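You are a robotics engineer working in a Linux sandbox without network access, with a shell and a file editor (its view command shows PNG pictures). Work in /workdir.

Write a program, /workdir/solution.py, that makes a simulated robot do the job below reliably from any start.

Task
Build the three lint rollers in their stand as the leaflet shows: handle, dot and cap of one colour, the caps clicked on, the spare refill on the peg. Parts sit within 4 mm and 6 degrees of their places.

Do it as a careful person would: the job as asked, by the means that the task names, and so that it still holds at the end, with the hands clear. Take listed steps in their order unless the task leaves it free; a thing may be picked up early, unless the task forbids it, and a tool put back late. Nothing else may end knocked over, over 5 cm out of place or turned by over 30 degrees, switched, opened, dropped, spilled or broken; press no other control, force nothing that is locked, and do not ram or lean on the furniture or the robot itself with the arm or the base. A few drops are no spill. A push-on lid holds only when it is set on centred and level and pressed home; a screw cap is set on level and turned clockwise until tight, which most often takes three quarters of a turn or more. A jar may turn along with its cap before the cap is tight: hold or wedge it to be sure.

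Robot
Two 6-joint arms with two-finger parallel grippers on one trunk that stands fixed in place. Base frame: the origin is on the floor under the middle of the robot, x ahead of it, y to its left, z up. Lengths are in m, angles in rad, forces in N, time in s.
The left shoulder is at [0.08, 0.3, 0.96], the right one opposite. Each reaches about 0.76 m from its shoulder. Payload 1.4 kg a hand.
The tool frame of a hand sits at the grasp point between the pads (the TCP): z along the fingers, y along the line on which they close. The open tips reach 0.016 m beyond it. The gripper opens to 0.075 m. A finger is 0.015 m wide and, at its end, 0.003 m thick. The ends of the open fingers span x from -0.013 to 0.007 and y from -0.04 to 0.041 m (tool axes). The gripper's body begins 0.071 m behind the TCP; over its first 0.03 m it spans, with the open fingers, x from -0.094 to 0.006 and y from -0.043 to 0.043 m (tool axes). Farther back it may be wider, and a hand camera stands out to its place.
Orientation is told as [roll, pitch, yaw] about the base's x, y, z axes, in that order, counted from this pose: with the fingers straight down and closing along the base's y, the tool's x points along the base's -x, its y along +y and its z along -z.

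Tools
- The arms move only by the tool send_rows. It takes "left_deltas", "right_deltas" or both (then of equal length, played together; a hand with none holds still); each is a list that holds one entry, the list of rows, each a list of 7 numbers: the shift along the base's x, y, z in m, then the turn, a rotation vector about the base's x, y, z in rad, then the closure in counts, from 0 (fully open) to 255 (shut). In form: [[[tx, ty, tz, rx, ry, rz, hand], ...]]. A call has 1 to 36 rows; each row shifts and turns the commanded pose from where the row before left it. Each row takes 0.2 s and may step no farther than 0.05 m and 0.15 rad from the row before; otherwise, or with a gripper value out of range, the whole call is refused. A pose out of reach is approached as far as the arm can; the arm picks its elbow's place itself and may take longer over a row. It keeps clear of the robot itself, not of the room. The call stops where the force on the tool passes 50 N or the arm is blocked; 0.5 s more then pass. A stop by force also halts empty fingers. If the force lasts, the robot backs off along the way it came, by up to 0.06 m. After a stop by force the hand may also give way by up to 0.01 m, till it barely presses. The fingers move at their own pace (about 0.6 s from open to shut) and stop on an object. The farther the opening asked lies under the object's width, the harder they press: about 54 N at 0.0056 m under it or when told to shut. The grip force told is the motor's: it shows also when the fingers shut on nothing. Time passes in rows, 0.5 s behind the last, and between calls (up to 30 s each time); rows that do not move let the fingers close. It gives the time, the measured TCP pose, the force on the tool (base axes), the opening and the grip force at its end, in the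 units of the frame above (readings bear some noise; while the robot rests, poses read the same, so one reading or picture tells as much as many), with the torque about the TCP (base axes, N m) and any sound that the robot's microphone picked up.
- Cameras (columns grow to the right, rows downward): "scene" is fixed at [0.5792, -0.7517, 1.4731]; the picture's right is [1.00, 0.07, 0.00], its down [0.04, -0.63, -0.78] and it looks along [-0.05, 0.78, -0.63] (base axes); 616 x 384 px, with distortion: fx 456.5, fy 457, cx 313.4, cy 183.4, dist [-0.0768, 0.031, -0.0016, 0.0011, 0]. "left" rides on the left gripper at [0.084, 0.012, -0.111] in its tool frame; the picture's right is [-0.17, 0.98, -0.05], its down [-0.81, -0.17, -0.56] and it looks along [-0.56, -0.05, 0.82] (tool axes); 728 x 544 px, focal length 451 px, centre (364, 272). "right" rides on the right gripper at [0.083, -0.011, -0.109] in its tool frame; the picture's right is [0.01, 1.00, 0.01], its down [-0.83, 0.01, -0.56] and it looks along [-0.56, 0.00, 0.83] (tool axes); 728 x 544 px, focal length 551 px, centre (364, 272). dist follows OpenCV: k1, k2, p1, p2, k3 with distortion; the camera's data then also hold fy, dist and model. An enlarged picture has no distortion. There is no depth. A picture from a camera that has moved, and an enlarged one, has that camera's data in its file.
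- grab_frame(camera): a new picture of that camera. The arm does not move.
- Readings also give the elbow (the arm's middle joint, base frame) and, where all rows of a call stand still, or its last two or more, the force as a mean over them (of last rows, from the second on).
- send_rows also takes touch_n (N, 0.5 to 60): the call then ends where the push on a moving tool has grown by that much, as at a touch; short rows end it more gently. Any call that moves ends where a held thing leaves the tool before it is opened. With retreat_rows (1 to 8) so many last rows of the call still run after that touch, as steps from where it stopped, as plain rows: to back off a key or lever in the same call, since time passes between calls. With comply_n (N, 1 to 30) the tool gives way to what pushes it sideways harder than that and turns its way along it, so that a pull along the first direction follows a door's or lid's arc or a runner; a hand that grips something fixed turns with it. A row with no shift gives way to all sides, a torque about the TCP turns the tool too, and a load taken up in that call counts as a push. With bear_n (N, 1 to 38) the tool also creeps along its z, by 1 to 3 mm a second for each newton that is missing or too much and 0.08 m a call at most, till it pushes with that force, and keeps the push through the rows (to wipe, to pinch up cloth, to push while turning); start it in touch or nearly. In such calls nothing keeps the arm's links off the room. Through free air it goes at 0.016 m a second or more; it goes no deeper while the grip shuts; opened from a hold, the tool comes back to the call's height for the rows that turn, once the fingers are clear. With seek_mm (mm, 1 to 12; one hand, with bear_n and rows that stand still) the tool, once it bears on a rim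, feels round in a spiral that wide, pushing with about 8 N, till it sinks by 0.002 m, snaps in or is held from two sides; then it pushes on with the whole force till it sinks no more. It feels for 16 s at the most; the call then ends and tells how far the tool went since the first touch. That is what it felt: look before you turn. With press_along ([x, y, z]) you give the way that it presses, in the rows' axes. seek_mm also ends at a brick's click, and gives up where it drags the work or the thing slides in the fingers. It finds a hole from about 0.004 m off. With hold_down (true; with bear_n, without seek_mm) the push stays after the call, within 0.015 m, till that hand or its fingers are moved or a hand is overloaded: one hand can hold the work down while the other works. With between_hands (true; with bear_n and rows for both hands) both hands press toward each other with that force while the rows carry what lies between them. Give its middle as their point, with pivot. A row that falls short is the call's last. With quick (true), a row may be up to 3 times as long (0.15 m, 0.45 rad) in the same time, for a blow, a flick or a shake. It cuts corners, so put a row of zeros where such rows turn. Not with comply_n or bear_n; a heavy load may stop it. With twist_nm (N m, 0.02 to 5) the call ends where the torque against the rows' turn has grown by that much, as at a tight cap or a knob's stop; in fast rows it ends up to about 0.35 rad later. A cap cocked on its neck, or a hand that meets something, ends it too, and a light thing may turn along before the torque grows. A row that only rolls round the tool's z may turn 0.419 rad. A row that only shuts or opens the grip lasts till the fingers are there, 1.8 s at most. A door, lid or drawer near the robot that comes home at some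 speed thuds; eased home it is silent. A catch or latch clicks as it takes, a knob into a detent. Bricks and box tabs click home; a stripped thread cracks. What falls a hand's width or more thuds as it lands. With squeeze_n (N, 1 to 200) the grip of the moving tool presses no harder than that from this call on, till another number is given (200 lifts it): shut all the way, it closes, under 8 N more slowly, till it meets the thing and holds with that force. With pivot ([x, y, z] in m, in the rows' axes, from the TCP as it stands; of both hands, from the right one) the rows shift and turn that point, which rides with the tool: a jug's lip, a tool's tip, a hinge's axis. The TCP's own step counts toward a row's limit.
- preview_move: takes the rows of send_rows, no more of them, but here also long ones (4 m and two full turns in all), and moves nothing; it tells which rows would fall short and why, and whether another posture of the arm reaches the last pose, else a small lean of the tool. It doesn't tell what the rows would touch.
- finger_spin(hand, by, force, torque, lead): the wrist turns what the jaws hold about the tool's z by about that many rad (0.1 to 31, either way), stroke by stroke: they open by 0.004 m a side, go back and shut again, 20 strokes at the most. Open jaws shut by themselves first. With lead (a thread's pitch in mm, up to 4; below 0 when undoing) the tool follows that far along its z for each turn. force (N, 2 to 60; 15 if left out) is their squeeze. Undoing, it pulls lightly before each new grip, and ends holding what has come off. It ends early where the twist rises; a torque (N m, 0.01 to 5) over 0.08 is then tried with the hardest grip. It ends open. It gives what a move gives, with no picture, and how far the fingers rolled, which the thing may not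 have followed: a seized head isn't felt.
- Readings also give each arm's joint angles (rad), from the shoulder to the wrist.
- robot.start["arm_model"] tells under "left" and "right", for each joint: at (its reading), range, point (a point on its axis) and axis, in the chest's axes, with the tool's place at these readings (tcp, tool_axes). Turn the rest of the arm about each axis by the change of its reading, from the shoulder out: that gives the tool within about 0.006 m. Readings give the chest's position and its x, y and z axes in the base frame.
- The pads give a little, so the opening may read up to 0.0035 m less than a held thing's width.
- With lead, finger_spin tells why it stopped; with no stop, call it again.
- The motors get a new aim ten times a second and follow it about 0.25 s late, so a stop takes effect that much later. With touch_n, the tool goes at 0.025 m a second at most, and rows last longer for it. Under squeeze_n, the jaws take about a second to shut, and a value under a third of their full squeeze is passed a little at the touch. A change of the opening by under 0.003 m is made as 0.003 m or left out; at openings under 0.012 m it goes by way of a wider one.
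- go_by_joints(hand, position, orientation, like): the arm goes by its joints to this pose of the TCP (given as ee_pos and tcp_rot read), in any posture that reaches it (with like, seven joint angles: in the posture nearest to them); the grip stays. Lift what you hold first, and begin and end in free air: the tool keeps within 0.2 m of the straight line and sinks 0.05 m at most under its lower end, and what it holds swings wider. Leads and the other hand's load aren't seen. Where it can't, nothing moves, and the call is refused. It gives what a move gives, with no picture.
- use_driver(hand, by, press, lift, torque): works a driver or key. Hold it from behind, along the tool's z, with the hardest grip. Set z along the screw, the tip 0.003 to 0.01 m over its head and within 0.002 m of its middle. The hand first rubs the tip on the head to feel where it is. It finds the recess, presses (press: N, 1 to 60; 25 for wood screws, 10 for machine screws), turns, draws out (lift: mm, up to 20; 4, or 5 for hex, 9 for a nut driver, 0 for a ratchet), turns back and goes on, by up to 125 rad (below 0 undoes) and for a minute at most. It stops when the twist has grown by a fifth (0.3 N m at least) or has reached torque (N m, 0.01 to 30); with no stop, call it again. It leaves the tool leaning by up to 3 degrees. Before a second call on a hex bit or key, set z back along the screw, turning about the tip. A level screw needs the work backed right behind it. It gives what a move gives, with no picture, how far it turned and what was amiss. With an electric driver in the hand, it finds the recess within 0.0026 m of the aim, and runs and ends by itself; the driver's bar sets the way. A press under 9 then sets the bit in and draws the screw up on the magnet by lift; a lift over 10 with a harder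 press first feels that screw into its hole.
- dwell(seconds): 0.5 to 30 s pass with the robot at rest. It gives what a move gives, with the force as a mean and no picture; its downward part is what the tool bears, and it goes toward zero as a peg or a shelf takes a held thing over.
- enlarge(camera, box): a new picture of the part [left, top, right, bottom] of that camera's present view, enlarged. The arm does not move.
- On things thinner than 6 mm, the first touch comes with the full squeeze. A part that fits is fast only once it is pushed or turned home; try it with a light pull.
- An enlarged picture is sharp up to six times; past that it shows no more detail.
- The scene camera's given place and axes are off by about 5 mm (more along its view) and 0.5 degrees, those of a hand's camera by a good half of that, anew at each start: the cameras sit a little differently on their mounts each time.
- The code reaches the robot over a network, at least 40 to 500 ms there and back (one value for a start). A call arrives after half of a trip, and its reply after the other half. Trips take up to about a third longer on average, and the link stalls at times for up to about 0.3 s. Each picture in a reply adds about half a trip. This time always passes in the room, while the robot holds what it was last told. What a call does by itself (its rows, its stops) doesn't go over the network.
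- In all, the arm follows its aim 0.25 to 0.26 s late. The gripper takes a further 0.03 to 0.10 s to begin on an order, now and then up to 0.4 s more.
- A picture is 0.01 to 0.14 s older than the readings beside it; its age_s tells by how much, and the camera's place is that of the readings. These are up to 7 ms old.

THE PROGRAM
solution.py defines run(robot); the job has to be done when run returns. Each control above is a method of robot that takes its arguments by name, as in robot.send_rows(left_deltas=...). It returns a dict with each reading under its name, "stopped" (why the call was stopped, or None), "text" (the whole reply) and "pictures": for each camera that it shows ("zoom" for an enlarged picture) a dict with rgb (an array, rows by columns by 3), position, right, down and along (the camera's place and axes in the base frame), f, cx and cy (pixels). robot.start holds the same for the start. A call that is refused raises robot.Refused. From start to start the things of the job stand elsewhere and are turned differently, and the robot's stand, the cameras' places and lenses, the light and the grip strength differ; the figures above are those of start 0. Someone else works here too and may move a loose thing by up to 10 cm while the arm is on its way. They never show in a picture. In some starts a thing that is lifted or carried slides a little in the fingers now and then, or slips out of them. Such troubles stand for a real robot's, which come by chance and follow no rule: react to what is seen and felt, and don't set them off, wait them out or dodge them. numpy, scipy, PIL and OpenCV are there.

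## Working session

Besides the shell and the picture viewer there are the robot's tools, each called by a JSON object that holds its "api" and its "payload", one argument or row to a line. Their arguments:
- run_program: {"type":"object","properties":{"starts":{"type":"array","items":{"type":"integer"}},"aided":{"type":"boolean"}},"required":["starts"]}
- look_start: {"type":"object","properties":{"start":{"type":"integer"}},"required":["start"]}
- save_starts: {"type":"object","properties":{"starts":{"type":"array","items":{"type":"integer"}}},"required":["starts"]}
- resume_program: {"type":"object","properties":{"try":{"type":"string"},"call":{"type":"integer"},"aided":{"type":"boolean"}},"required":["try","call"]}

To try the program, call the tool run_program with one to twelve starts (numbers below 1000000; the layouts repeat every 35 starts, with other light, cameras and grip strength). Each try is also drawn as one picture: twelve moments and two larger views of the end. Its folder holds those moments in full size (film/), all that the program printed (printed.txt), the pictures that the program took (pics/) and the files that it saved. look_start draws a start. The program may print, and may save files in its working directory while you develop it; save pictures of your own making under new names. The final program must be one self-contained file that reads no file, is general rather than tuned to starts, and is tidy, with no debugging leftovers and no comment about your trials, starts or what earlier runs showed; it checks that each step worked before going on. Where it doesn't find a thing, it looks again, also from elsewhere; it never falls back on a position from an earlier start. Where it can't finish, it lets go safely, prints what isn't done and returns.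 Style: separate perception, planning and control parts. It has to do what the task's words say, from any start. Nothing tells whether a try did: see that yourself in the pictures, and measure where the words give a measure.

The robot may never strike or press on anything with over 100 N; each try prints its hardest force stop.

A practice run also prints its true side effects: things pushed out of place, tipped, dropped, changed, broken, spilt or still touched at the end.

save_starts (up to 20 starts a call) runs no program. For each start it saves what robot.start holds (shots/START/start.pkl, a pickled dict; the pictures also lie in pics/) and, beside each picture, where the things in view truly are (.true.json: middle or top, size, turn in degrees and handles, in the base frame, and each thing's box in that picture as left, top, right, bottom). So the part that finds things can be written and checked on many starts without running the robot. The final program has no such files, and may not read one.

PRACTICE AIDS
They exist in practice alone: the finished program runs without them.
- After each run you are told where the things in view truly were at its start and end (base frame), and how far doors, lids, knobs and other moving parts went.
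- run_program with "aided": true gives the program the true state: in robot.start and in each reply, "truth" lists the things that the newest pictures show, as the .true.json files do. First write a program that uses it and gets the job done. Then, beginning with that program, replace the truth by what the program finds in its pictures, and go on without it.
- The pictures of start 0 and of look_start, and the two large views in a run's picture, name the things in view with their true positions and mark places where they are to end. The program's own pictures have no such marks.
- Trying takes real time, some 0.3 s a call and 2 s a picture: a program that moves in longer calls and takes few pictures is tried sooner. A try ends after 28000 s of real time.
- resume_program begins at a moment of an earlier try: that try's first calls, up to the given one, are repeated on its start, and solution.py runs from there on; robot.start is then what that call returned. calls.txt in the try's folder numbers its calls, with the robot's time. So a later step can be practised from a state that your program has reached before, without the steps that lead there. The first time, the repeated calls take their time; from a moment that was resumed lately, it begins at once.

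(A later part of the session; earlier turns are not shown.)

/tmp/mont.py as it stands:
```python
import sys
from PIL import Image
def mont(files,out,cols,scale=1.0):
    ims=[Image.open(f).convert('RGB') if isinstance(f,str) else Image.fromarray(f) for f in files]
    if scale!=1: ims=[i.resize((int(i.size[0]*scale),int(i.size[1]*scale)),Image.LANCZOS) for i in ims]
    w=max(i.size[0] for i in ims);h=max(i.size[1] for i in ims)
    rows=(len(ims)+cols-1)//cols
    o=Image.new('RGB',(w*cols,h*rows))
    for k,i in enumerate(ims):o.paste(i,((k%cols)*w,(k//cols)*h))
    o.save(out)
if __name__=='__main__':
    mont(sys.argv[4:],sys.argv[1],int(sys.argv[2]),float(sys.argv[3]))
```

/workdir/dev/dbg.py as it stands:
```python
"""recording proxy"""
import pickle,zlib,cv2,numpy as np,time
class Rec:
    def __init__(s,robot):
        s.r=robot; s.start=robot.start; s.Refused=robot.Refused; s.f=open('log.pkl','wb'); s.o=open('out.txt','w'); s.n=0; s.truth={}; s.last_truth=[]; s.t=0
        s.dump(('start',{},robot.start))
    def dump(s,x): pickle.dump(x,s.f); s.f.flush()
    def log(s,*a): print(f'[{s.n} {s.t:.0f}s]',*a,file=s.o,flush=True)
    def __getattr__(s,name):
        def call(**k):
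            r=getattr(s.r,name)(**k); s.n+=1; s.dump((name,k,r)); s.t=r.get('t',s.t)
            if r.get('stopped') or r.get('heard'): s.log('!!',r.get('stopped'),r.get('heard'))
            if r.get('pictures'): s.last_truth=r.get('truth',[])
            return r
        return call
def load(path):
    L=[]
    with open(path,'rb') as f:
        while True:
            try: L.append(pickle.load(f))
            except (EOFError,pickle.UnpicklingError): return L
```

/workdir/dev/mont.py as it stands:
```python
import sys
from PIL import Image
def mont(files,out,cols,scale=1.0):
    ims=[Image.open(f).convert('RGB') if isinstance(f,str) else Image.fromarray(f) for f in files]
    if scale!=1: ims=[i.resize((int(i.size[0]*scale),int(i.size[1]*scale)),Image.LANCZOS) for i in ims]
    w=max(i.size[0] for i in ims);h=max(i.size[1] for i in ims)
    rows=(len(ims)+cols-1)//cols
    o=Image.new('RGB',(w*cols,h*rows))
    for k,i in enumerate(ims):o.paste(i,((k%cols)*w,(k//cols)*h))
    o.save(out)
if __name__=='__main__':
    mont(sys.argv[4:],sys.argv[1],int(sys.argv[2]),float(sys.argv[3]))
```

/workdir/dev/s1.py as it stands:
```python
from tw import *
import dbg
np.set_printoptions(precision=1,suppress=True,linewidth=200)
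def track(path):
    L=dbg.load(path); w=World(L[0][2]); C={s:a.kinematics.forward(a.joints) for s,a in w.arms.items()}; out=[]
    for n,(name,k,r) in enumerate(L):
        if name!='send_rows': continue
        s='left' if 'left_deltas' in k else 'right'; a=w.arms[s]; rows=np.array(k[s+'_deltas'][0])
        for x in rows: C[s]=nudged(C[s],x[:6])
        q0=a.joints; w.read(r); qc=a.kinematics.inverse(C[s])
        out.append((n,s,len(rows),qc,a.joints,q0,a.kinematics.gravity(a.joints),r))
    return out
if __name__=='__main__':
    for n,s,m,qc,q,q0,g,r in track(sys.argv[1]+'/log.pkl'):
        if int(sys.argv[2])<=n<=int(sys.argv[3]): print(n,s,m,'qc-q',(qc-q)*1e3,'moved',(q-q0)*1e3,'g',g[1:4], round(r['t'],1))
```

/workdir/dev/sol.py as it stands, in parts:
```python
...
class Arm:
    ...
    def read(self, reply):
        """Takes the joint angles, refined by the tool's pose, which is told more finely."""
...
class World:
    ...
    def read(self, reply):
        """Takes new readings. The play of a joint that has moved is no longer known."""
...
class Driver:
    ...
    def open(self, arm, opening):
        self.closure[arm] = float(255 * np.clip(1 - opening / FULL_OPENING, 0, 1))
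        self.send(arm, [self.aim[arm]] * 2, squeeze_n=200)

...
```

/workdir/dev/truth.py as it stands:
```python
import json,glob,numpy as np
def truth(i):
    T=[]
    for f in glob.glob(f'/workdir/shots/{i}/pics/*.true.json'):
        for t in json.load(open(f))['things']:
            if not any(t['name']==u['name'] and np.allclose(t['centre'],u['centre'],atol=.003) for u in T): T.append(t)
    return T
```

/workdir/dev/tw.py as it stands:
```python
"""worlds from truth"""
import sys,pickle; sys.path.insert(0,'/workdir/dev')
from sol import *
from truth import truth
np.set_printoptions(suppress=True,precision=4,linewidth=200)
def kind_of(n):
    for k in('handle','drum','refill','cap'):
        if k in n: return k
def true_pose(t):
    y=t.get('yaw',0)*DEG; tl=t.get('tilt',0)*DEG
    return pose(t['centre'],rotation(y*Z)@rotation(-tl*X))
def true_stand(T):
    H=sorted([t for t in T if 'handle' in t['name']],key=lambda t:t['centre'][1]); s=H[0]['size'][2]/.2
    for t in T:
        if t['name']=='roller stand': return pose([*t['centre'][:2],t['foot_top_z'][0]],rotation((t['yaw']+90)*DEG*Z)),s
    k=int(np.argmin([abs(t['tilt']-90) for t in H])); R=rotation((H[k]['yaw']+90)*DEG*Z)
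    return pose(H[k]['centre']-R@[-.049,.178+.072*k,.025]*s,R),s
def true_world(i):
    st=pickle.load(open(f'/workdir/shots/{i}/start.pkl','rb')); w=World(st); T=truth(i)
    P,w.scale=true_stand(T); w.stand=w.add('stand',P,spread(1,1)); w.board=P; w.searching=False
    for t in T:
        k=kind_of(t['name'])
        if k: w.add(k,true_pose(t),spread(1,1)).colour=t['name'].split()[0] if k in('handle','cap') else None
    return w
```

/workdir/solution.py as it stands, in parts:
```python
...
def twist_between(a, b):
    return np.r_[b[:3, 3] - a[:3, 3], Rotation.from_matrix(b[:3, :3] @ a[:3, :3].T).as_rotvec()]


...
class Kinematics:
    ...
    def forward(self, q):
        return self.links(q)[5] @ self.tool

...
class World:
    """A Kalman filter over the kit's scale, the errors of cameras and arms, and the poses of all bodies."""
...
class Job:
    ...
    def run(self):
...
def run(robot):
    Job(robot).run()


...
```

{"api": "run_program", "payload": {
  "starts": [0,6,3]
}}

```text
start 0: the program ran to its end; ended at 251 s after 170 calls; force stops 0; side effects: none; picture: runs/013_start0/film.png
truly, at the start (base frame, m): orange roller handle middle [0.511, 0.278, 0.769], turned -88.0 degrees; roller drum middle [0.471, -0.151, 0.792], turned 138.0 degrees; lint refill middle [0.496, -0.252, 0.792], turned -40.0 degrees; teal roller handle middle [0.514, 0.205, 0.769], turned -88.0 degrees; roller drum middle [0.543, -0.178, 0.792], turned -132.0 degrees; lint refill middle [0.529, -0.302, 0.792], turned 165.0 degrees; blue roller handle middle [0.508, 0.352, 0.769], turned -88.0 degrees; roller drum middle [0.721, -0.189, 0.786], turned 168.0 degrees; lint refill middle [0.569, -0.255, 0.792], turned -124.0 degrees; lint refill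 middle [0.691, -0.284, 0.792], turned 43.0 degrees; orange end cap middle [0.42, -0.085, 0.751], turned -150.0 degrees; teal end cap middle [0.444, 0.022, 0.751], turned 123.0 degrees; blue end cap middle [0.484, 0.134, 0.751], turned 90.0 degrees; label middle [0.533, 0.51, 0.813], turned -88.0 degrees; folded blue t-shirt middle [0.571, -0.476, 0.767]; folded blue t-shirt middle [0.564, -0.471, 0.747]
truly, at the end (base frame, m): orange roller handle middle [0.511, 0.278, 0.769], turned -88.0 degrees; roller drum middle [0.471, -0.151, 0.792], turned 138.0 degrees; lint refill middle [0.496, -0.252, 0.792], turned -40.0 degrees; teal roller handle middle [0.514, 0.205, 0.769], turned -88.0 degrees; roller drum middle [0.543, -0.178, 0.792], turned -132.0 degrees; lint refill middle [0.529, -0.302, 0.792], turned 165.0 degrees; blue roller handle middle [0.508, 0.352, 0.769], turned -88.0 degrees; roller drum middle [0.721, -0.189, 0.786], turned 168.0 degrees; lint refill middle [0.569, -0.255, 0.792], turned -124.0 degrees; lint refill middle [0.691, -0.284, 0.792], turned 43.0 degrees; orange end cap middle [0.42, -0.085, 0.751], turned -150.0 degrees; teal end cap middle [0.444, 0.022, 0.751], turned 123.0 degrees; blue end cap middle [0.484, 0.134, 0.751], turned 90.0 degrees; label middle [0.533, 0.51, 0.813], turned -88.0 degrees; folded blue t-shirt middle [0.571, -0.476, 0.767]; folded blue t-shirt middle [0.564, -0.471, 0.747]
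truly, parts that move: dispatch carton front flap turns from -90 (shut) to 60 (open) degrees: 6 at the start, 6 to 6 on the way, 6 at the end

start 6: the program ran to its end; ended at 232 s after 170 calls; force stops 0; side effects: none; picture: runs/013_start6/film.png
truly, at the start (base frame, m): orange roller handle middle [0.499, 0.257, 0.772], turned -94.0 degrees; roller drum middle [0.533, -0.285, 0.796], turned 106.0 degrees; lint refill middle [0.489, -0.342, 0.796], turned -38.0 degrees; teal roller handle middle [0.494, 0.183, 0.772], turned -94.0 degrees; roller drum middle [0.61, -0.263, 0.796], turned 97.0 degrees; lint refill middle [0.543, -0.21, 0.796], turned -77.0 degrees; blue roller handle middle [0.508, 0.324, 0.769], turned -100.0 degrees; roller drum middle [0.468, -0.27, 0.796], turned 49.0 degrees; lint refill middle [0.458, -0.21, 0.796], turned -160.0 degrees; lint refill middle [0.627, -0.317, 0.796], turned 104.0 degrees; orange end cap middle [0.389, -0.071, 0.754], turned 56.0 degrees; teal end cap middle [0.394, 0.044, 0.754], turned -126.0 degrees; blue end cap middle [0.445, 0.107, 0.754], turned 31.0 degrees; folded blue t-shirt middle [0.457, -0.507, 0.769]; folded blue t-shirt middle [0.451, -0.502, 0.75]; roller parts board middle [0.501, -0.003, 0.756], turned -94.0 degrees
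truly, at the end (base frame, m): orange roller handle middle [0.499, 0.257, 0.772], turned -94.0 degrees; roller drum middle [0.533, -0.285, 0.796], turned 106.0 degrees; lint refill middle [0.489, -0.342, 0.796], turned -38.0 degrees; teal roller handle middle [0.494, 0.183, 0.772], turned -94.0 degrees; roller drum middle [0.61, -0.263, 0.796], turned 97.0 degrees; lint refill middle [0.543, -0.21, 0.796], turned -77.0 degrees; blue roller handle middle [0.508, 0.324, 0.769], turned -100.0 degrees; roller drum middle [0.468, -0.27, 0.796], turned 49.0 degrees; lint refill middle [0.458, -0.21, 0.796], turned -160.0 degrees; lint refill middle [0.627, -0.317, 0.796], turned 104.0 degrees; orange end cap middle [0.389, -0.071, 0.754], turned 56.0 degrees; teal end cap middle [0.394, 0.044, 0.754], turned -126.0 degrees; blue end cap middle [0.445, 0.107, 0.754], turned 31.0 degrees; label middle [0.548, 0.48, 0.816], turned -94.0 degrees; folded blue t-shirt middle [0.457, -0.507, 0.769]; folded blue t-shirt middle [0.451, -0.502, 0.75]

start 3: the program ran to its end; ended at 210 s after 170 calls; force stops 0; side effects: none; picture: runs/013_start3/film.png
truly, at the start (base frame, m): orange roller handle middle [0.565, 0.314, 0.768], turned -90.0 degrees; roller drum middle [0.659, -0.215, 0.791], turned -54.0 degrees; lint refill middle [0.437, -0.261, 0.791], turned -38.0 degrees; teal roller handle middle [0.565, 0.242, 0.768], turned -90.0 degrees; roller drum middle [0.544, -0.245, 0.791], turned -76.0 degrees; lint refill middle [0.615, -0.246, 0.791], turned 53.0 degrees; blue roller handle middle [0.566, 0.387, 0.768], turned -90.0 degrees; roller drum middle [0.574, -0.187, 0.791], turned 155.0 degrees; lint refill middle [0.47, -0.186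, 0.791], turned -120.0 degrees; lint refill middle [0.728, -0.225, 0.791], turned 98.0 degrees; orange end cap middle [0.697, -0.023, 0.751], turned 100.0 degrees; teal end cap middle [0.494, 0.19, 0.751], turned 7.0 degrees; blue end cap middle [0.501, 0.061, 0.751], turned 180.0 degrees; roller parts board middle [0.583, 0.063, 0.753], turned -90.0 degrees; roller stand middle [0.612, 0.063, 0.77], turned -90.0 degrees; folded blue t-shirt middle [0.623, -0.433, 0.766]
truly, at the end (base frame, m): orange roller handle middle [0.565, 0.314, 0.768], turned -90.0 degrees; roller drum middle [0.659, -0.215, 0.791], turned -54.0 degrees; lint refill middle [0.437, -0.261, 0.791], turned -38.0 degrees; teal roller handle middle [0.565, 0.242, 0.768], turned -90.0 degrees; roller drum middle [0.544, -0.245, 0.791], turned -76.0 degrees; lint refill middle [0.615, -0.246, 0.791], turned 53.0 degrees; blue roller handle middle [0.566, 0.387, 0.768], turned -90.0 degrees; roller drum middle [0.574, -0.187, 0.791], turned 155.0 degrees; lint refill middle [0.47, -0.186, 0.791], turned -120.0 degrees; lint refill middle [0.728, -0.225, 0.791], turned 98.0 degrees; orange end cap middle [0.697, -0.023, 0.751], turned 100.0 degrees; teal end cap middle [0.494, 0.19, 0.751], turned 7.0 degrees; blue end cap middle [0.501, 0.061, 0.751], turned 180.0 degrees; folded blue t-shirt middle [0.623, -0.433, 0.766]; label middle [0.598, 0.548, 0.813], turned -90.0 degrees
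truly, parts that move: dispatch carton right flap turns from -90 (shut) to 60 (open) degrees: 5 at the start, 5 to 5 on the way, 5 at the end
```

```bash
cd /workdir/dev; export OMP_NUM_THREADS=1 OPENBLAS_NUM_THREADS=1; cat > s3.py <<'E'
from s1 import *
for st in (6,0,3):
    o=track(f'../runs/013_start{st}/log.pkl'); segs=[]; 
    for x in o:
        if x[2]>3: segs.append([x])
        else: segs[-1].append(x)
    for S in segs:
        if len(S)<20: continue
        S=S[-28:]
        qc=np.array([x[3] for x in S])*1e3; q=np.array([x[4] for x in S])*1e3; dq=np.diff(q,axis=0); dc=np.diff(qc,axis=0); lag=(qc-q)[1:]
        if st==6 and S[0][0]<5:
            for a,b,c in list(zip(dc,dq,lag))[:18]: print('dc',a,'dq',b,'lag',c)
        out=[]
        for j in range(6):
            mv=np.repeat(dq[::3,j],3); k=np.arange(27)%3
            p=lag[(mv>3),j]; m=lag[(mv<-3),j]; inc=(dq-dc)[(abs(mv)>3)&(k>0),j]*np.sign(mv[(abs(mv)>3)&(k>0)])
            out.append(f'{(p.mean()-m.mean())/2:4.1f}±{np.r_[p-p.mean(),m-m.mean()].std():.1f} ({inc.mean():.1f}±{inc.std():.1f})')
        print(st,S[0][1][0],' | '.join(out),S[5][6][1:5])
E
python3 s3.py 2>/dev/null
```

```text
dc [  0.3  34.9 -29.4  21.3 -10.3  -4. ] dq [  0.7  19.  -25.4  13.6  -1.5  -1. ] lag [ 2.4  8.  -6.8  9.4 -6.3 -2.1]
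dc [ 4.1  2.1 -2.8  0.1 -3.8 -2.7] dq [ 3.7  4.2 -0.2 -0.1 -1.8 -3.6] lag [ 2.8  5.8 -9.4  9.6 -8.3 -1.1]
dc [ 1.6  3.9 -1.4  2.2 -0.7 -2. ] dq [ 2.6 -0.1  0.9  0.6  0.4  0.7] lag [  1.8   9.8 -11.8  11.3  -9.5  -3.9]
dc [-16.7 -59.4  54.5 -34.1  14.4  34.6] dq [ -7.6 -33.5  34.8 -16.4   2.   22.2] lag [ -7.2 -16.1   8.   -6.5   2.9   8.6]
dc [-4.8 -3.6  2.7 -1.4  0.9  4.8] dq [-6.5 -3.4  3.8 -2.   3.1  9.4] lag [ -5.5 -16.3   6.8  -5.9   0.6   4. ]
dc [-2.6 -0.6  3.1 -3.9  3.1  4.6] dq [-1.4 -0.7  2.6 -5.8  3.1  3. ] lag [ -6.6 -16.2   7.3  -3.9   0.6   5.5]
dc [  1.4  25.1 -30.2  -5.4   4.3 -16.5] dq [-0.5  1.2 -9.  -5.4  3.2 -9.1] lag [ -4.7   7.7 -13.8  -4.    1.7  -1.8]
dc [ 3.   1.4 -4.3 -2.6  2.5 -3.8] dq [  1.6   0.9 -10.5   2.1   3.4   1.2] lag [-3.4  8.2 -7.6 -8.6  0.8 -6.8]
dc [ 0.7  4.1 -3.4 -4.   0.9 -4. ] dq [ -1.3  -0.1   0.7 -10.   -2.3  -6.7] lag [ -1.3  12.4 -11.7  -2.6   4.   -4.1]
dc [  1.8 -40.6  40.7  45.3   9.1 -12.7] dq [  0.6 -10.6  22.9  29.8   7.5 -14.3] lag [ -0.2 -17.7   6.2  12.9   5.6  -2.6]
dc [ 1.4 -0.1  3.3  3.6  4.2 -1.4] dq [ 1.7 -1.3  3.4  3.1  2.9  0.2] lag [ -0.5 -16.4   6.1  13.4   6.9  -4.2]
dc [ 1.1 -3.2  4.   4.9  0.7 -2.4] dq [ 0.8 -2.2  3.8  5.   3.8 -0.1] lag [ -0.3 -17.5   6.3  13.2   3.9  -6.6]
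dc [ 22.9  30.3 -29.6 -49.  -15.5  28. ] dq [ 19.6   4.5 -12.6 -27.   -3.5  14.7] lag [  3.1   8.3 -10.8  -8.8  -8.2   6.7]
dc [ 4.1  4.4 -3.3 -1.3 -3.8  1.1] dq [ 3.7  6.1 -4.6 -5.7 -2.1  3.6] lag [ 3.5  6.7 -9.5 -4.4 -9.9  4.2]
dc [ 4.2  0.4 -4.2 -0.8 -1.8  1.6] dq [ 2.6  0.2 -4.5 -0.7 -7.3  0.8] lag [ 5.   6.9 -9.1 -4.5 -4.4  5. ]
dc [-15.7 -23.3  -9.4   1.2 -16.8 -29.5] dq [ -6.7  -2.1  -4.8  -2.5 -14.8 -20.4] lag [ -4.  -14.3 -13.8  -0.8  -6.5  -4. ]
dc [-0.5 -3.1 -2.   3.6 -3.3 -2.1] dq [-0.4 -1.9 -3.   0.7 -1.2 -0.3] lag [ -4.1 -15.6 -12.7   2.2  -8.6  -5.8]
dc [-4.3 -3.1 -4.2  1.7 -2.7 -1. ] dq [-1.1 -1.4 -7.6  2.2 -0.3  0.5] lag [ -7.4 -17.2  -9.3   1.7 -11.   -7.3]
6 l  5.1±1.5 (-1.0±1.3) | 12.4±1.1 (0.0±1.7) |  8.6±1.8 (0.3±2.6) |  7.7±3.6 (-0.1±3.1) |  5.7±2.1 (-0.5±2.7) |  5.9±2.1 (-0.9±2.7) [7.7 7.  1.9 0. ]
6 l  4.5±1.4 (-0.2±1.4) | 15.1±3.6 (-0.2±2.9) |  5.8±2.4 (1.1±3.0) |  6.9±3.4 (1.4±3.4) |  6.7±3.4 (-0.5±3.0) |  6.2±2.7 (0.2±3.3) [11.2  7.   1.9  0. ]
6 l  5.3±1.9 (0.9±2.4) | 11.9±2.2 (0.2±3.0) |  7.7±2.9 (0.7±3.3) |  8.1±3.1 (-0.4±3.1) |  6.4±3.1 (-0.3±2.2) |  6.2±2.6 (0.8±2.8) [7.3 6.4 1.3 0.1]
6 r  4.7±2.8 (-0.6±1.3) | 12.2±2.0 (0.3±2.0) |  7.9±2.8 (0.9±2.7) |  3.6±3.1 (-0.5±3.7) |  7.4±2.0 (-1.4±2.1) |  7.8±1.9 (0.4±2.0) [7.7 7.  1.9 0. ]
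6 r  4.2±1.7 (-0.5±1.0) | 17.0±1.4 (0.6±2.6) |  7.1±3.5 (-0.4±4.2) |  7.0±5.1 (1.3±4.4) |  8.4±2.2 (0.3±3.2) |  8.6±2.0 (-0.4±3.1) [11.2  7.   1.9  0. ]
6 r  4.3±1.8 (-0.1±1.7) | 11.9±1.9 (-0.0±2.3) | 10.2±2.6 (1.5±2.7) |  8.7±3.1 (0.6±2.8) |  5.3±3.1 (-1.8±2.0) |  8.4±2.0 (-0.5±1.8) [7.4 6.3 1.2 0. ]
0 l  4.4±1.5 (-0.6±1.5) | 12.6±1.8 (0.8±2.9) |  9.2±3.6 (-0.0±3.7) |  9.2±4.9 (2.2±4.5) |  5.0±2.9 (0.4±2.7) |  7.3±1.7 (0.5±2.5) [7.7 7.  1.9 0. ]
0 l  5.1±1.7 (-0.1±1.2) | 17.2±2.8 (2.3±2.9) |  7.9±5.9 (2.7±2.8) |  9.1±4.1 (2.2±4.0) |  7.0±3.3 (0.0±3.5) |  8.1±1.9 (-0.4±2.6) [11.2  7.   1.9  0. ]
0 l  5.0±1.6 (-0.4±1.0) | 11.9±2.5 (-0.2±2.1) | 10.9±5.3 (2.3±3.6) |  6.2±2.2 (-1.3±1.6) |  5.8±3.5 (1.2±3.2) |  8.1±1.6 (-0.2±2.0) [7.3 6.4 1.3 0.1]
0 r  2.8±3.1 (-0.4±2.2) | 12.3±2.5 (0.1±2.6) |  7.1±3.6 (0.6±3.9) |  5.9±3.8 (0.0±4.4) |  2.8±3.2 (-1.8±3.3) |  6.6±2.1 (-0.2±2.3) [7.7 7.  1.9 0. ]
0 r  3.4±1.6 (-1.0±1.2) | 17.3±2.0 (-1.0±2.5) |  7.5±4.3 (0.5±3.3) |  5.5±4.5 (0.5±3.7) |  6.6±3.1 (-0.9±3.6) |  7.0±1.8 (-0.7±2.6) [11.2  7.   1.9  0. ]
0 r  5.2±2.4 (-1.0±1.5) | 11.2±3.5 (1.1±3.9) |  5.4±5.0 (-0.3±4.9) |  5.0±6.7 (0.6±3.4) |  6.8±1.9 (-0.8±2.2) |  7.4±3.1 (0.2±2.3) [7.3 6.3 1.2 0.1]
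3 l  3.7±1.2 (0.1±1.8) | 11.8±1.9 (1.2±1.6) |  8.8±4.2 (1.1±3.9) |  7.8±3.8 (-0.3±3.0) |  4.8±2.9 (0.1±3.8) |  7.2±1.7 (-0.5±2.5) [7.7 7.  1.9 0. ]
3 l  3.1±1.4 (0.4±1.8) | 16.6±1.9 (-1.1±1.9) |  8.1±3.0 (0.3±2.8) |  6.6±3.0 (-1.6±2.4) |  7.1±3.2 (1.4±4.1) |  7.8±2.9 (0.9±2.2) [11.2  7.   1.9  0. ]
3 l  4.2±1.9 (-1.0±1.7) | 11.1±1.8 (0.0±2.1) |  5.6±7.7 (-0.2±2.6) |  7.1±3.4 (-0.7±2.2) |  7.5±1.7 (-0.0±2.2) |  7.5±2.9 (1.0±3.2) [7.2 6.4 1.3 0.1]
3 r  4.3±3.2 (0.0±3.0) | 12.5±1.6 (0.4±1.2) |  7.9±3.7 (1.0±3.4) |  6.7±3.3 (0.6±3.0) |  4.8±3.8 (-0.4±4.7) |  7.0±2.1 (-0.5±1.4) [7.7 7.  1.9 0. ]
3 r  4.8±1.8 (-0.5±1.8) | 16.8±4.1 (1.8±3.4) |  4.5±4.7 (2.0±5.8) |  5.4±4.3 (0.6±3.6) |  5.9±2.6 (-0.5±3.4) |  5.5±2.1 (0.7±2.3) [11.3  7.   1.9  0. ]
3 r  4.3±1.4 (0.2±1.8) |  9.6±2.7 (0.2±3.3) |  5.6±4.2 (0.9±4.4) |  4.6±4.2 (1.0±2.9) |  5.3±2.6 (-0.8±2.9) |  7.6±1.4 (-0.3±1.9) [7.4 6.3 1.2 0. ]
```

```bash
cd /workdir/dev; export OMP_NUM_THREADS=1 OPENBLAS_NUM_THREADS=1; cat > s4.py <<'E'
from s1 import *
np.set_printoptions(precision=2)
E=[];D=[]
for st in (6,0,3):
    p=f'../runs/013_start{st}/log.pkl'; o=track(p); segs=[]; w=World(dbg.load(p)[0][2])
    for x in o:
        if x[2]>3: segs.append([x])
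        else: segs[-1].append(x)
    for S in segs:
        if len(S)<20: continue
        S=S[-28:]; k=w.arms[S[0][1]].kinematics
        for i in range(27):
            c=twist_between(k.forward(S[i][3]),k.forward(S[i+1][3]))*1e3; m=twist_between(k.forward(S[i][4]),k.forward(S[i+1][4]))*1e3
            if i%3: E.append(m-c); D.append(c)
            if st==6 and S[0][0]<5 and i<15: print(i%3,c,m,m-c)
E=np.array(E);D=np.array(D); print(E.mean(0),E.std(0),D.std(0)); print([round(np.corrcoef(E[::2,j],E[1::2,j])[0,1],2) for j in range(6)],[round(np.corrcoef(E[:,j],D[:,j])[0,1],2) for j in range(6)])
print(np.percentile(abs(E),[50,75,90,99],axis=0))
E
python3 s4.py; ls ../runs/005_start0 ../runs/007_start0 ../runs/008_start0 | head -30; sed -n 1,40p ../runs/005_start0/solution.py
```

```text
0 [  5.11  -3.35  -8.16   8.43  25.38 -11.37] [ 4.   -1.8  -0.5   2.57  6.7  -2.45] [ -1.11   1.55   7.66  -5.86 -18.69   8.92]
1 [-0.19 -2.72  0.22  1.07 -0.97 -8.58] [-0.1  -2.1  -2.    3.92  2.9  -6.49] [ 0.09  0.62 -2.22  2.85  3.86  2.1 ]
2 [ 0.1  -0.95 -1.75  2.98  3.95 -2.95] [-0.6  -1.2  -0.5  -0.12  1.5  -1.98] [-0.7  -0.25  1.25 -3.1  -2.45  0.97]
0 [ -7.69  12.18  11.28 -38.55 -28.61  40.93] [ -5.8    5.2    3.9  -23.95  -8.27  16.33] [  1.89  -6.98  -7.38  14.6   20.34 -24.59]
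1 [ 0.03  2.45  0.81 -4.85 -0.97  7.01] [ 0.3   3.5   0.3  -8.15  0.91 12.37] [ 0.27  1.05 -0.51 -3.29  1.87  5.37]
2 [ 0.37  1.58 -0.33 -3.72 -0.32  6.85] [ 0.5   1.    0.4  -2.98 -3.23  5.28] [ 0.13 -0.58  0.73  0.73 -2.91 -1.57]
0 [  7.8   -1.47   2.97  13.47 -14.74  -1.82] [  2.3    0.6    4.8    5.56 -15.4    1.01] [-5.5   2.07  1.83 -7.91 -0.66  2.83]
1 [ 0.73 -1.19  1.88  2.67 -6.42 -1.57] [ 1.2  -0.7   4.   -2.28 -7.1   1.94] [ 0.47  0.49  2.12 -4.95 -0.68  3.51]
2 [ 1.34 -0.43  0.42  3.06 -4.25 -0.92] [  1.1    0.3    1.9    2.95 -10.63  -2.71] [-0.24  0.73  1.48 -0.11 -6.38 -1.79]
0 [-14.81   5.53  -9.02  27.01  39.61   3.24] [ -7.1    3.7  -12.    27.05  36.08   2.44] [ 7.71 -1.83 -2.98  0.04 -3.54 -0.8 ]
1 [-0.87  0.32 -2.24  4.47  5.8   2.13] [-1.1  -0.1  -1.6   2.14  4.78  1.06] [-0.23 -0.43  0.64 -2.33 -1.02 -1.08]
2 [-1.57  0.14 -1.35  4.02  4.76 -1.15] [-1.3   0.6  -1.8   3.1   6.07  2.74] [ 0.27  0.46 -0.45 -0.92  1.31  3.89]
0 [  8.39 -18.75   9.68 -44.34 -37.31 -29.44] [  2.   -12.3    9.5  -24.76 -29.35 -18.51] [-6.39  6.44 -0.18 19.58  7.96 10.92]
1 [ 0.22 -3.02 -0.37 -2.04  0.54 -7.52] [ 1.2  -2.9   0.4  -5.15 -2.79 -4.66] [ 0.98  0.12  0.77 -3.11 -3.33  2.86]
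2 [-0.11 -2.62  1.96 -3.38 -3.77 -5.51] [-0.1  -2.7   2.2  -4.24 -3.97 -9.45] [ 0.01 -0.08  0.24 -0.86 -0.19 -3.94]
[ 0.09 -0.03  0.03 -0.32 -0.02 -0.09] [0.68 0.74 1.57 2.64 3.84 2.7 ] [0.7  1.38 2.06 3.37 4.85 3.63]
[np.float64(0.01), np.float64(-0.03), np.float64(-0.09), np.float64(-0.21), np.float64(-0.18), np.float64(-0.21)] [np.float64(-0.17), np.float64(-0.28), np.float64(-0.07), np.float64(-0.16), np.float64(-0.02), np.float64(-0.22)]
[[ 0.42  0.49  0.95  1.87  2.4   1.88]
 [ 0.78  0.82  1.72  3.09  4.25  3.06]
 [ 1.1   1.24  2.5   4.2   5.81  4.36]
 [ 2.    1.86  4.3   6.46 11.15  6.21]]
../runs/005_start0:
P.pkl
calls.txt
film
film.png
pics
printed.txt
solution.py

../runs/007_start0:
calls.txt
film
film.png
out.txt
pics
printed.txt
solution.py

../runs/008_start0:
calls.txt
film
film.png
out.txt
pics
printed.txt
solution.py
z00.png
z01.png
z02.png
z03.png
import sys; sys.path.insert(0,'/workdir/dev')
from mot import *
from cam import *
import pickle
def run(robot):
    L=Arm(robot,'left');R=Arm(robot,'right'); sc=robot.start['pictures']['scene']; P={}
    P['h1']=zoom(robot,'scene',sc,[.514,.205,.769],.125)
    P['st']=zoom(robot,'scene',sc,[.572,.026,.769],.17)
    # gripper views in the scene camera
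    R.go([([0.3,-0.416,1.05],tool_R(0,1.0))])
    al=sc['along']; rt=sc['right']; dn=sc['down']
    for k,(p,Rm,g) in enumerate([([.62,-.3,1.05],np.c_[dn,np.cross(rt,dn),rt],0),([.62,-.3,1.05],np.c_[-al,np.cross(rt,-al),rt],0),([.62,-.3,1.05],np.c_[-al,np.cross(rt,-al),rt],140),([.62,-.3,1.05],np.c_[al,np.cross(rt,al),rt],0),([.62,-.3,1.05],np.c_[al,np.cross(rt,al),rt],225)]):
        Rm=Rot.from_matrix(Rm).as_matrix()
        if R.kin.margin(R.kin.ik(np.array(p),Rm))<0: print('skip',k); continue
        R.grip=g; R.go([(p,tool_R(0,0)),(p,Rm)])
        c=zoom(robot,'scene',sc,np.array(p)+Rm@[-.01,0,-.13],.21); c['pose']=read_pose(R.last,'right'); c['q']=R.q; P[f'g{k}']=c
        c=zoom(robot,'scene',sc,np.array(p)+Rm@[-.03,0,-.04],.11); c['pose']=read_pose(R.last,'right'); P[f'f{k}']=c
        if k==0: c=robot.grab_frame(camera='scene')['pictures']['scene']; c['q']=R.q; P['arm']=c
    R.grip=0
    L.go([([0.42,0.2,0.88],tool_R(0,1.75))])
    c=robot.grab_frame(camera='left')['pictures']['left']; P['l']=c
    P['l1']=zoom(robot,'left',c,[.46,.203,.769],.08)
    P['l2']=zoom(robot,'left',c,[.6,.208,.769],.04)
    P['l3']=zoom(robot,'left',c,[.484,.134,.751],.04)
    L.go([([0.46,0.06,0.88],tool_R(-.2,1.6))])
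    c=robot.grab_frame(camera='left')['pictures']['left']; P['m']=c
    P['m1']=zoom(robot,'left',c,[.575,.06,.78],.04)
    pickle.dump(P,open('P.pkl','wb'))
```

```bash
cd /workdir/dev; export OMP_NUM_THREADS=1 OPENBLAS_NUM_THREADS=1
python3 - <<'E'
from tw import *
import dbg
L=dbg.load('../runs/012_start6/log.pkl')
for n in (381,390,394,403,409,421,429,447,467,485,504,509):
    T=[t for t in L[n][2].get('truth',[]) if t['centre'][2]>.85 and abs(t['centre'][1]-.03)<.03]
    print(n,[(t['name'][:11],t['centre'],t.get('yaw'),t.get('tilt')) for t in T])
print(L[390][2]['truth'][0])
E
python3 mont.py /tmp/m.png 2 0.9 ../runs/012_start6/ov/{0389,0390,0397,0447}.jpg
```

```text
381 [('roller drum', [0.538, 0.029, 0.907], 63.0, 0), ('teal roller', [0.538, 0.03, 0.862], -72.0, 0), ('lint refill', [0.534, 0.03, 1.017], -40.0, 1)]
390 [('roller drum', [0.538, 0.029, 0.907], 63.0, 0), ('teal roller', [0.538, 0.03, 0.862], -72.0, 0), ('lint refill', [0.541, 0.03, 1.014], -39.0, 2)]
394 [('roller drum', [0.538, 0.029, 0.907], 63.0, 0), ('teal roller', [0.538, 0.029, 0.862], -72.0, 0), ('lint refill', [0.536, 0.029, 1.014], -39.0, 1)]
403 [('roller drum', [0.538, 0.029, 0.907], 63.0, 0), ('teal roller', [0.538, 0.029, 0.862], -72.0, 0), ('lint refill', [0.546, 0.037, 1.015], -38.0, 1)]
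409 [('roller drum', [0.538, 0.029, 0.907], 63.0, 0), ('teal roller', [0.538, 0.029, 0.862], -72.0, 0), ('lint refill', [0.546, 0.035, 1.017], -38.0, 4)]
421 [('roller drum', [0.538, 0.029, 0.907], 63.0, 0), ('teal roller', [0.538, 0.029, 0.862], -72.0, 0), ('lint refill', [0.547, 0.035, 1.016], -36.0, 3)]
429 [('roller drum', [0.538, 0.029, 0.907], 63.0, 0), ('teal roller', [0.538, 0.029, 0.862], -72.0, 0), ('lint refill', [0.547, 0.036, 1.015], -36.0, 4)]
447 [('roller drum', [0.538, 0.029, 0.907], 63.0, 0), ('teal roller', [0.538, 0.029, 0.862], -72.0, 0), ('lint refill', [0.544, 0.034, 1.013], -35.0, 4)]
467 [('roller drum', [0.538, 0.029, 0.907], 62.0, 0), ('teal roller', [0.538, 0.029, 0.862], -72.0, 0), ('lint refill', [0.544, 0.034, 1.018], -36.0, 4)]
485 [('roller drum', [0.538, 0.029, 0.907], 62.0, 0), ('teal roller', [0.538, 0.03, 0.862], -72.0, 0), ('lint refill', [0.544, 0.037, 1.013], -37.0, 4)]
504 [('roller drum', [0.538, 0.029, 0.907], 62.0, 0), ('teal roller', [0.538, 0.03, 0.862], -72.0, 0), ('lint refill', [0.544, 0.033, 1.013], -38.0, 4)]
509 [('roller drum', [0.538, 0.029, 0.907], 58.0, 0), ('teal roller', [0.538, 0.029, 0.862], -71.0, 0), ('lint refill', [0.538, 0.028, 0.907], -39.0, 0)]
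{'name': 'orange roller handle', 'centre': [0.543, 0.099, 0.862], 'size': [0.047, 0.047, 0.208], 'yaw': -78.0, 'tilt': 0, 'foot_top_z': [0.758, 0.966]}
```

View /tmp/m.png

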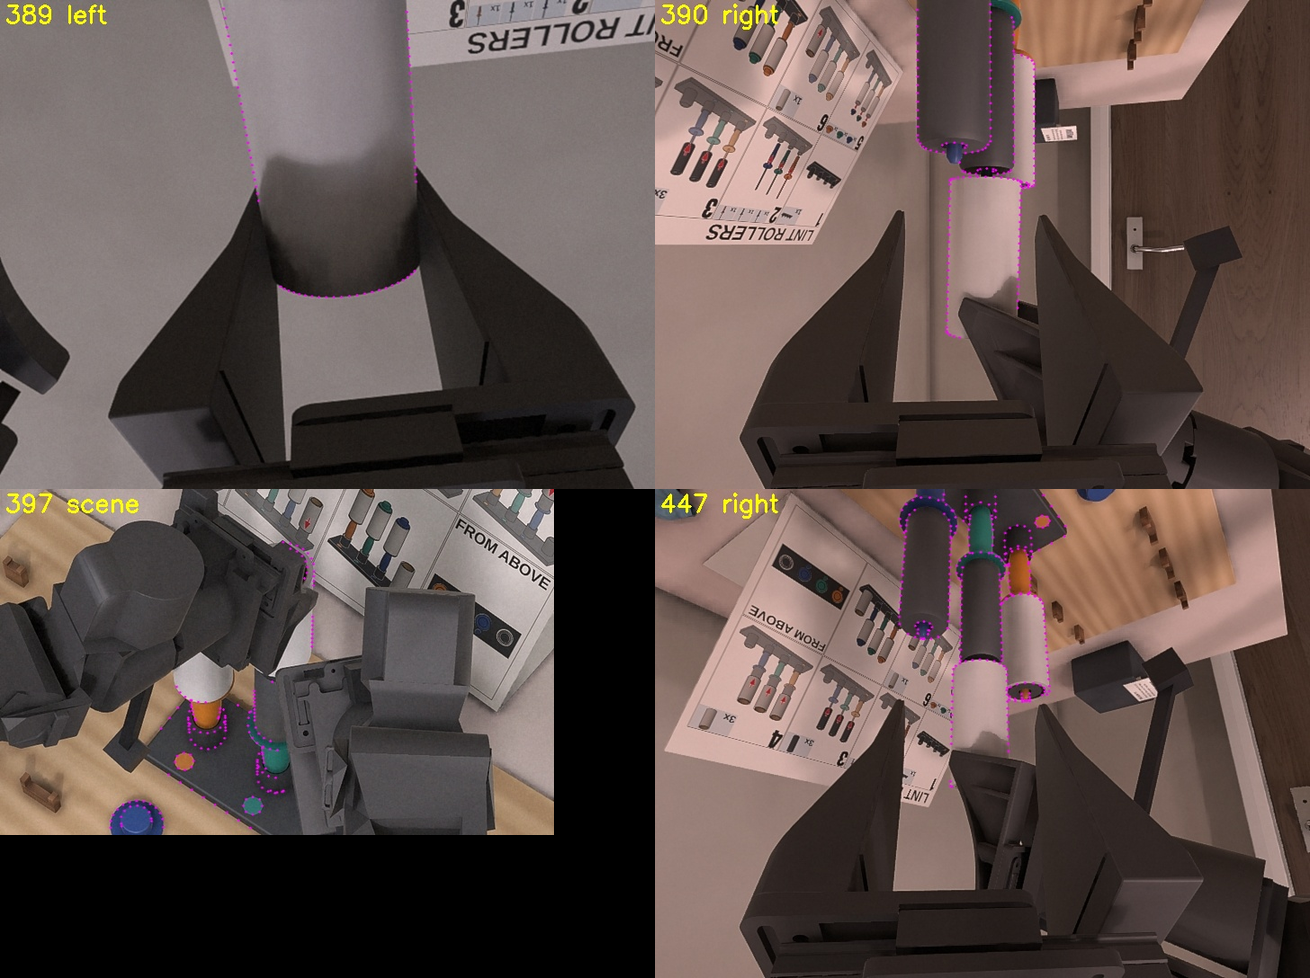

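```bash
cd /workdir/dev; export OMP_NUM_THREADS=1 OPENBLAS_NUM_THREADS=1; cat > s5.py <<'E'
"""each peck: estimated offset before, after; true middle offset"""
from tw import *
import dbg,re
for d in sys.argv[1:]:
    L=dbg.load(d+'/log.pkl'); lines=open(d+'/out.txt').read().splitlines(); out=''
    for i,l in enumerate(lines):
        if 'FILL' in l: print(out); out=l.split('FILL')[1]+': '
        if 'slide' in l and 'offset' in lines[i-1] and 'offset' in lines[i+1]:
            f=lambda s:re.sub(r'\s+',' ',s.split('offset ')[1])
            out+=f'{l.split()[0][1:]}:{f(lines[i-1])}>{f(lines[i+1])}  '
    print(out)
E
python3 s5.py ../runs/012_start0 ../runs/012_start6; python3 mont.py /tmp/m.png 2 0.9 $(ls ../runs/012_start6/ov/*.jpg | awk -F/ '$NF>="0186.jpg"' | head -6)
```

```text
 the left handle: 103:[ 0.6 0.3 35.6]>[ 6.5 -4. 29.2]  120:[-0.7 0.3 35.1]>[ 7.2 -4.4 28.8]  134:[ 1.5 0.5 36.4]>[ 0.7 1.2 12.4]  135:[ 0.7 1.2 12.4]>[0.9 0.7 5.5]  
 the middle handle: 186:[-0.3 0.5 35.2]>[ 5.6 -3.1 28.7]  217:[ 1.6 -0.2 38.1]>[ 2. -1.9 27. ]  225:[ 1.7 -0.3 36. ]>[ 6.9 -4.2 29. ]  233:[-2.1 -0.1 35.4]>[-0.3 -0.9 18.2]  234:[-0.3 -0.9 18.2]>[-0.6 -1. 4.2]  
 the right handle: 266:[ 0.3 -0.8 35.7]>[ 0.2 -0.2 16. ]  267:[ 0.2 -0.2 16. ]>[-0.5 -0.7 3.4]  
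 the left drum: 301:[ 0.6 0.4 114.3]>[-3.1 1.2 88.4]  302:[-3.1 1.2 88.4]>[-2.2 0.9 4.5]  
 the middle drum: 336:[ 0.1 -0.4 112.7]>[-1. -0.9 92.8]  337:[-1. -0.9 92.8]>[ 1.8 -0.7 10.7]  
 the right drum: 373:[ -0.1 -0.2 112.4]>[-1.9 -4.1 89.9]  374:[-1.9 -4.1 89.9]>[ 2.5 -0. 10.2]  
 the left refill: 426:[ -0.4 -0.5 102.3]>[ 1.7 1.3 84.4]  427:[ 1.7 1.3 84.4]>[0.3 1.4 6.1]  
 the middle refill: 475:[ 1.2 0.6 105.3]>[ 8.7 4.1 98.2]  494:[ -0.7 -0. 103.5]>[ 8.7 6.2 97.8]  502:[ 2. 0.1 104.7]>[ 7.9 3.9 97.4]  528:[ -2.7 -0.4 111.3]>[-3.1 -2.7 78.3]  529:[-3.1 -2.7 78.3]>[ 0.3 -1. 3.1]  
 the right refill: 562:[ 0.1 0.3 104.4]>[ 0.3 0.2 83. ]  563:[ 0.3 0.2 83. ]>[-1.9 0. 4.5]  
 the left cap: 
 the middle cap: 672:[-0.4 -0.5 15.5]>[ 7.2 -3.8 4.7]  703:[-0.9 -1.5 9. ]>[ 3.2 -0.5 -1. ]  
 the right cap: 
 the spare refill: 783:[ 1. -3. 46.8]>[-1.2 1.5 28.6]  784:[-1.2 1.5 28.6]>[0.8 0.6 5.6]  

 the left handle: 106:[-0.5 1.4 34.9]>[-0.3 -0.6 16.9]  107:[-0.3 -0.6 16.9]>[ 0.2 -0.6 5.4]  
 the middle handle: 150:[ 0.2 0.8 36.5]>[ 6.7 -5.3 29.3]  161:[ 0.8 0.3 36. ]>[ 0.6 0.2 17.3]  162:[ 0.6 0.2 17.3]>[ 0.3 -0.1 4.6]  
 the right handle: 205:[ 0.3 -0.5 37.1]>[ 3.7 -0.7 27.7]  222:[-0.8 0.2 35.3]>[-0.1 -0.2 17.8]  223:[-0.1 -0.2 17.8]>[0.3 0.3 2.6]  
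 the left drum: 261:[ -0.2 0.4 113.3]>[ 2.4 -1.2 87.5]  262:[ 2.4 -1.2 87.5]>[ 0.1 1.5 13.8]  
 the middle drum: 292:[ 0.3 0.6 115.7]>[ 0.2 -0.3 96.8]  293:[ 0.2 -0.3 96.8]>[-0.8 -1.1 8.2]  
 the right drum: 326:[ -0.3 0.5 113. ]>[-0.3 -1.1 91.5]  327:[-0.3 -1.1 91.5]>[-1.5 -1.4 5.9]  
 the left refill: 360:[ 0. 0.4 104.9]>[ 0.7 0.4 86.5]  361:[ 0.7 0.4 86.5]>[-0.7 0.6 6. ]  
 the middle refill: 391:[ 0.2 -0.8 106.7]>[ 5.5 -2.9 98.5]  422:[ 2. -0.2 107.2]>[ 4.6 -2.1 97.9]  448:[ -0.1 -1.3 103.7]>[ 5.6 -3.6 98.3]  474:[ -0.3 -0.1 106. ]>[ 3.2 -1.6 97.5]  491:[ -0.6 0.9 102.8]>[ 5.3 -2.3 97.6]  505:[ -0.2 -0.9 103.9]>[-0.3 -0.5 86.3]  506:[-0.3 -0.5 86.3]>[ 2.3 -0.3 7.6]  
 the right refill: 555:[ 0.7 1.6 106.6]>[10.3 6.8 99.4]  574:[ -0. 0.1 104.5]>[ 9.6 7.1 98.9]  588:[ 1.6 0.9 104.3]>[ 9.8 5.5 99. ]  614:[ -3.2 -0.5 104.8]>[-1.4 -2.7 84.6]  615:[-1.4 -2.7 84.6]>[ 0.1 -1.3 5.3]  
 the left cap: 649:[-0.4 0.1 9.8]>[ 4.5 -2.5 1.7]  
 the middle cap: 699:[ 0.5 -0.3 12.6]>[ 2.7 -0.4 1.1]  
 the right cap: 733:[-0.1 -0.4 14.7]>[1.6 1.2 2. ]  
 the spare refill: 771:[ 0. 0.5 48.6]>[ 1.3 -1.1 32.1]  772:[ 1.3 -1.1 32.1]>[ 1.2 -0.3 3.7]  
```

View /tmp/m.png

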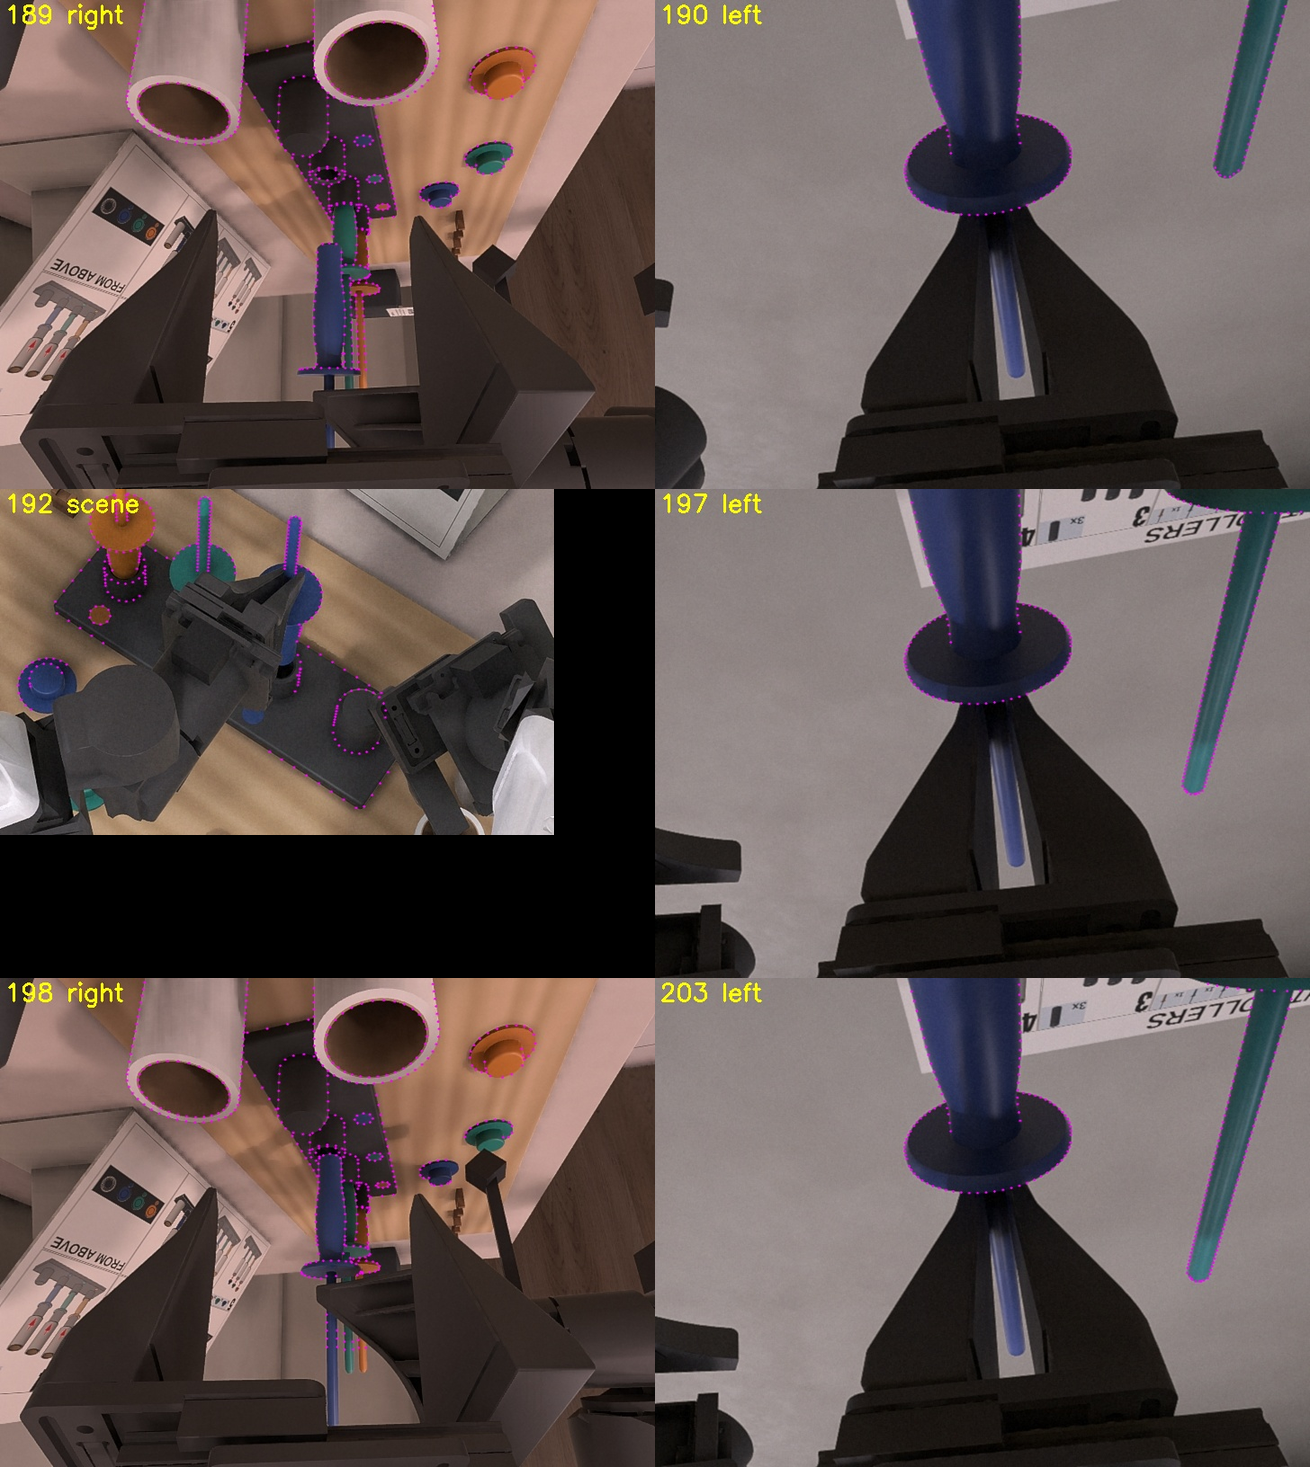

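```bash
cd /workdir/dev; export OMP_NUM_THREADS=1 OPENBLAS_NUM_THREADS=1
cat > rj.py <<'E'
"""replay a run with its own code up to call N; save snapshot"""
import sys,pickle,dbg,numpy as np
class Stop(Exception): pass
def snap(w):
    ref=lambda c:None if c is None else c.side if hasattr(c,'side') else int(c.slots[0])
    return dict(cov=w.covariance.astype(np.float64),scale=w.scale,se=w.scene_error.copy(),board=w.board,searching=w.searching,
      arms={s:(a.errors.copy(),a.joints,a.opening) for s,a in w.arms.items()},bodies=[{**b.__dict__,'carrier':ref(b.carrier)} for b in w.bodies])
def restore(G,start,s):
    w=G['World'](start); w.covariance=s['cov'].copy(); w.scale=s['scale']; w.scene_error=s['se'].copy(); w.board=s['board']; w.searching=s['searching']
    for k,(e,q,o) in s['arms'].items(): a=w.arms[k]; a.errors,a.joints,a.opening=e.copy(),q,o
    w.bodies=[G['Body'](**{k:v for k,v in b.items() if k in G['Body'].__dataclass_fields__}) for b in s['bodies']]; by={int(b.slots[0]):b for b in w.bodies}
    for b in w.bodies: b.carrier=w.arms.get(b.carrier) or by.get(b.carrier)
    w.stand=next((b for b in w.bodies if b.kind=='stand'),None); return w
if __name__=='__main__':
    d=sys.argv[1]; L=dbg.load(d+'/log.pkl'); G={'__name__':'__main__'}; exec(open(d+'/solution.py').read().split("import sys; sys.path")[0],G); S={}
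    class Fake:
        start=L[0][2]; n=0; Refused=Stop
        def __getattr__(s,name):
            def f(**k):
                s.n+=1; assert L[s.n][0]==name,(s.n,name)
                if name!='send_rows': S[s.n]=snap(job.world)
                return L[s.n][2]
            return f
    job=G['Job'](Fake())
    try: job.run()
    finally:
        with open(d+'/snaps.pkl','wb') as f:
            for x in S.items(): pickle.dump(x,f)
        print(max(S))
E
(python3 rj.py ../runs/012_start0 2>&1 | tail -2 & python3 rj.py ../runs/012_start6 2>&1 | tail -2; wait); du -sh ../runs/012_start0/*; df -h /workdir | tail -1
```

```text
Not done: []
775
Not done: ['the right cap']
787
20K	../runs/012_start0/calls.txt
3.0M	../runs/012_start0/film
1.5M	../runs/012_start0/film.png
285M	../runs/012_start0/log.pkl
40K	../runs/012_start0/out.txt
26M	../runs/012_start0/ov
117M	../runs/012_start0/pics
0	../runs/012_start0/printed.txt
44M	../runs/012_start0/snaps.pkl
96K	../runs/012_start0/solution.py
/dev/vda        252G  3.4G   78G   5% /
```

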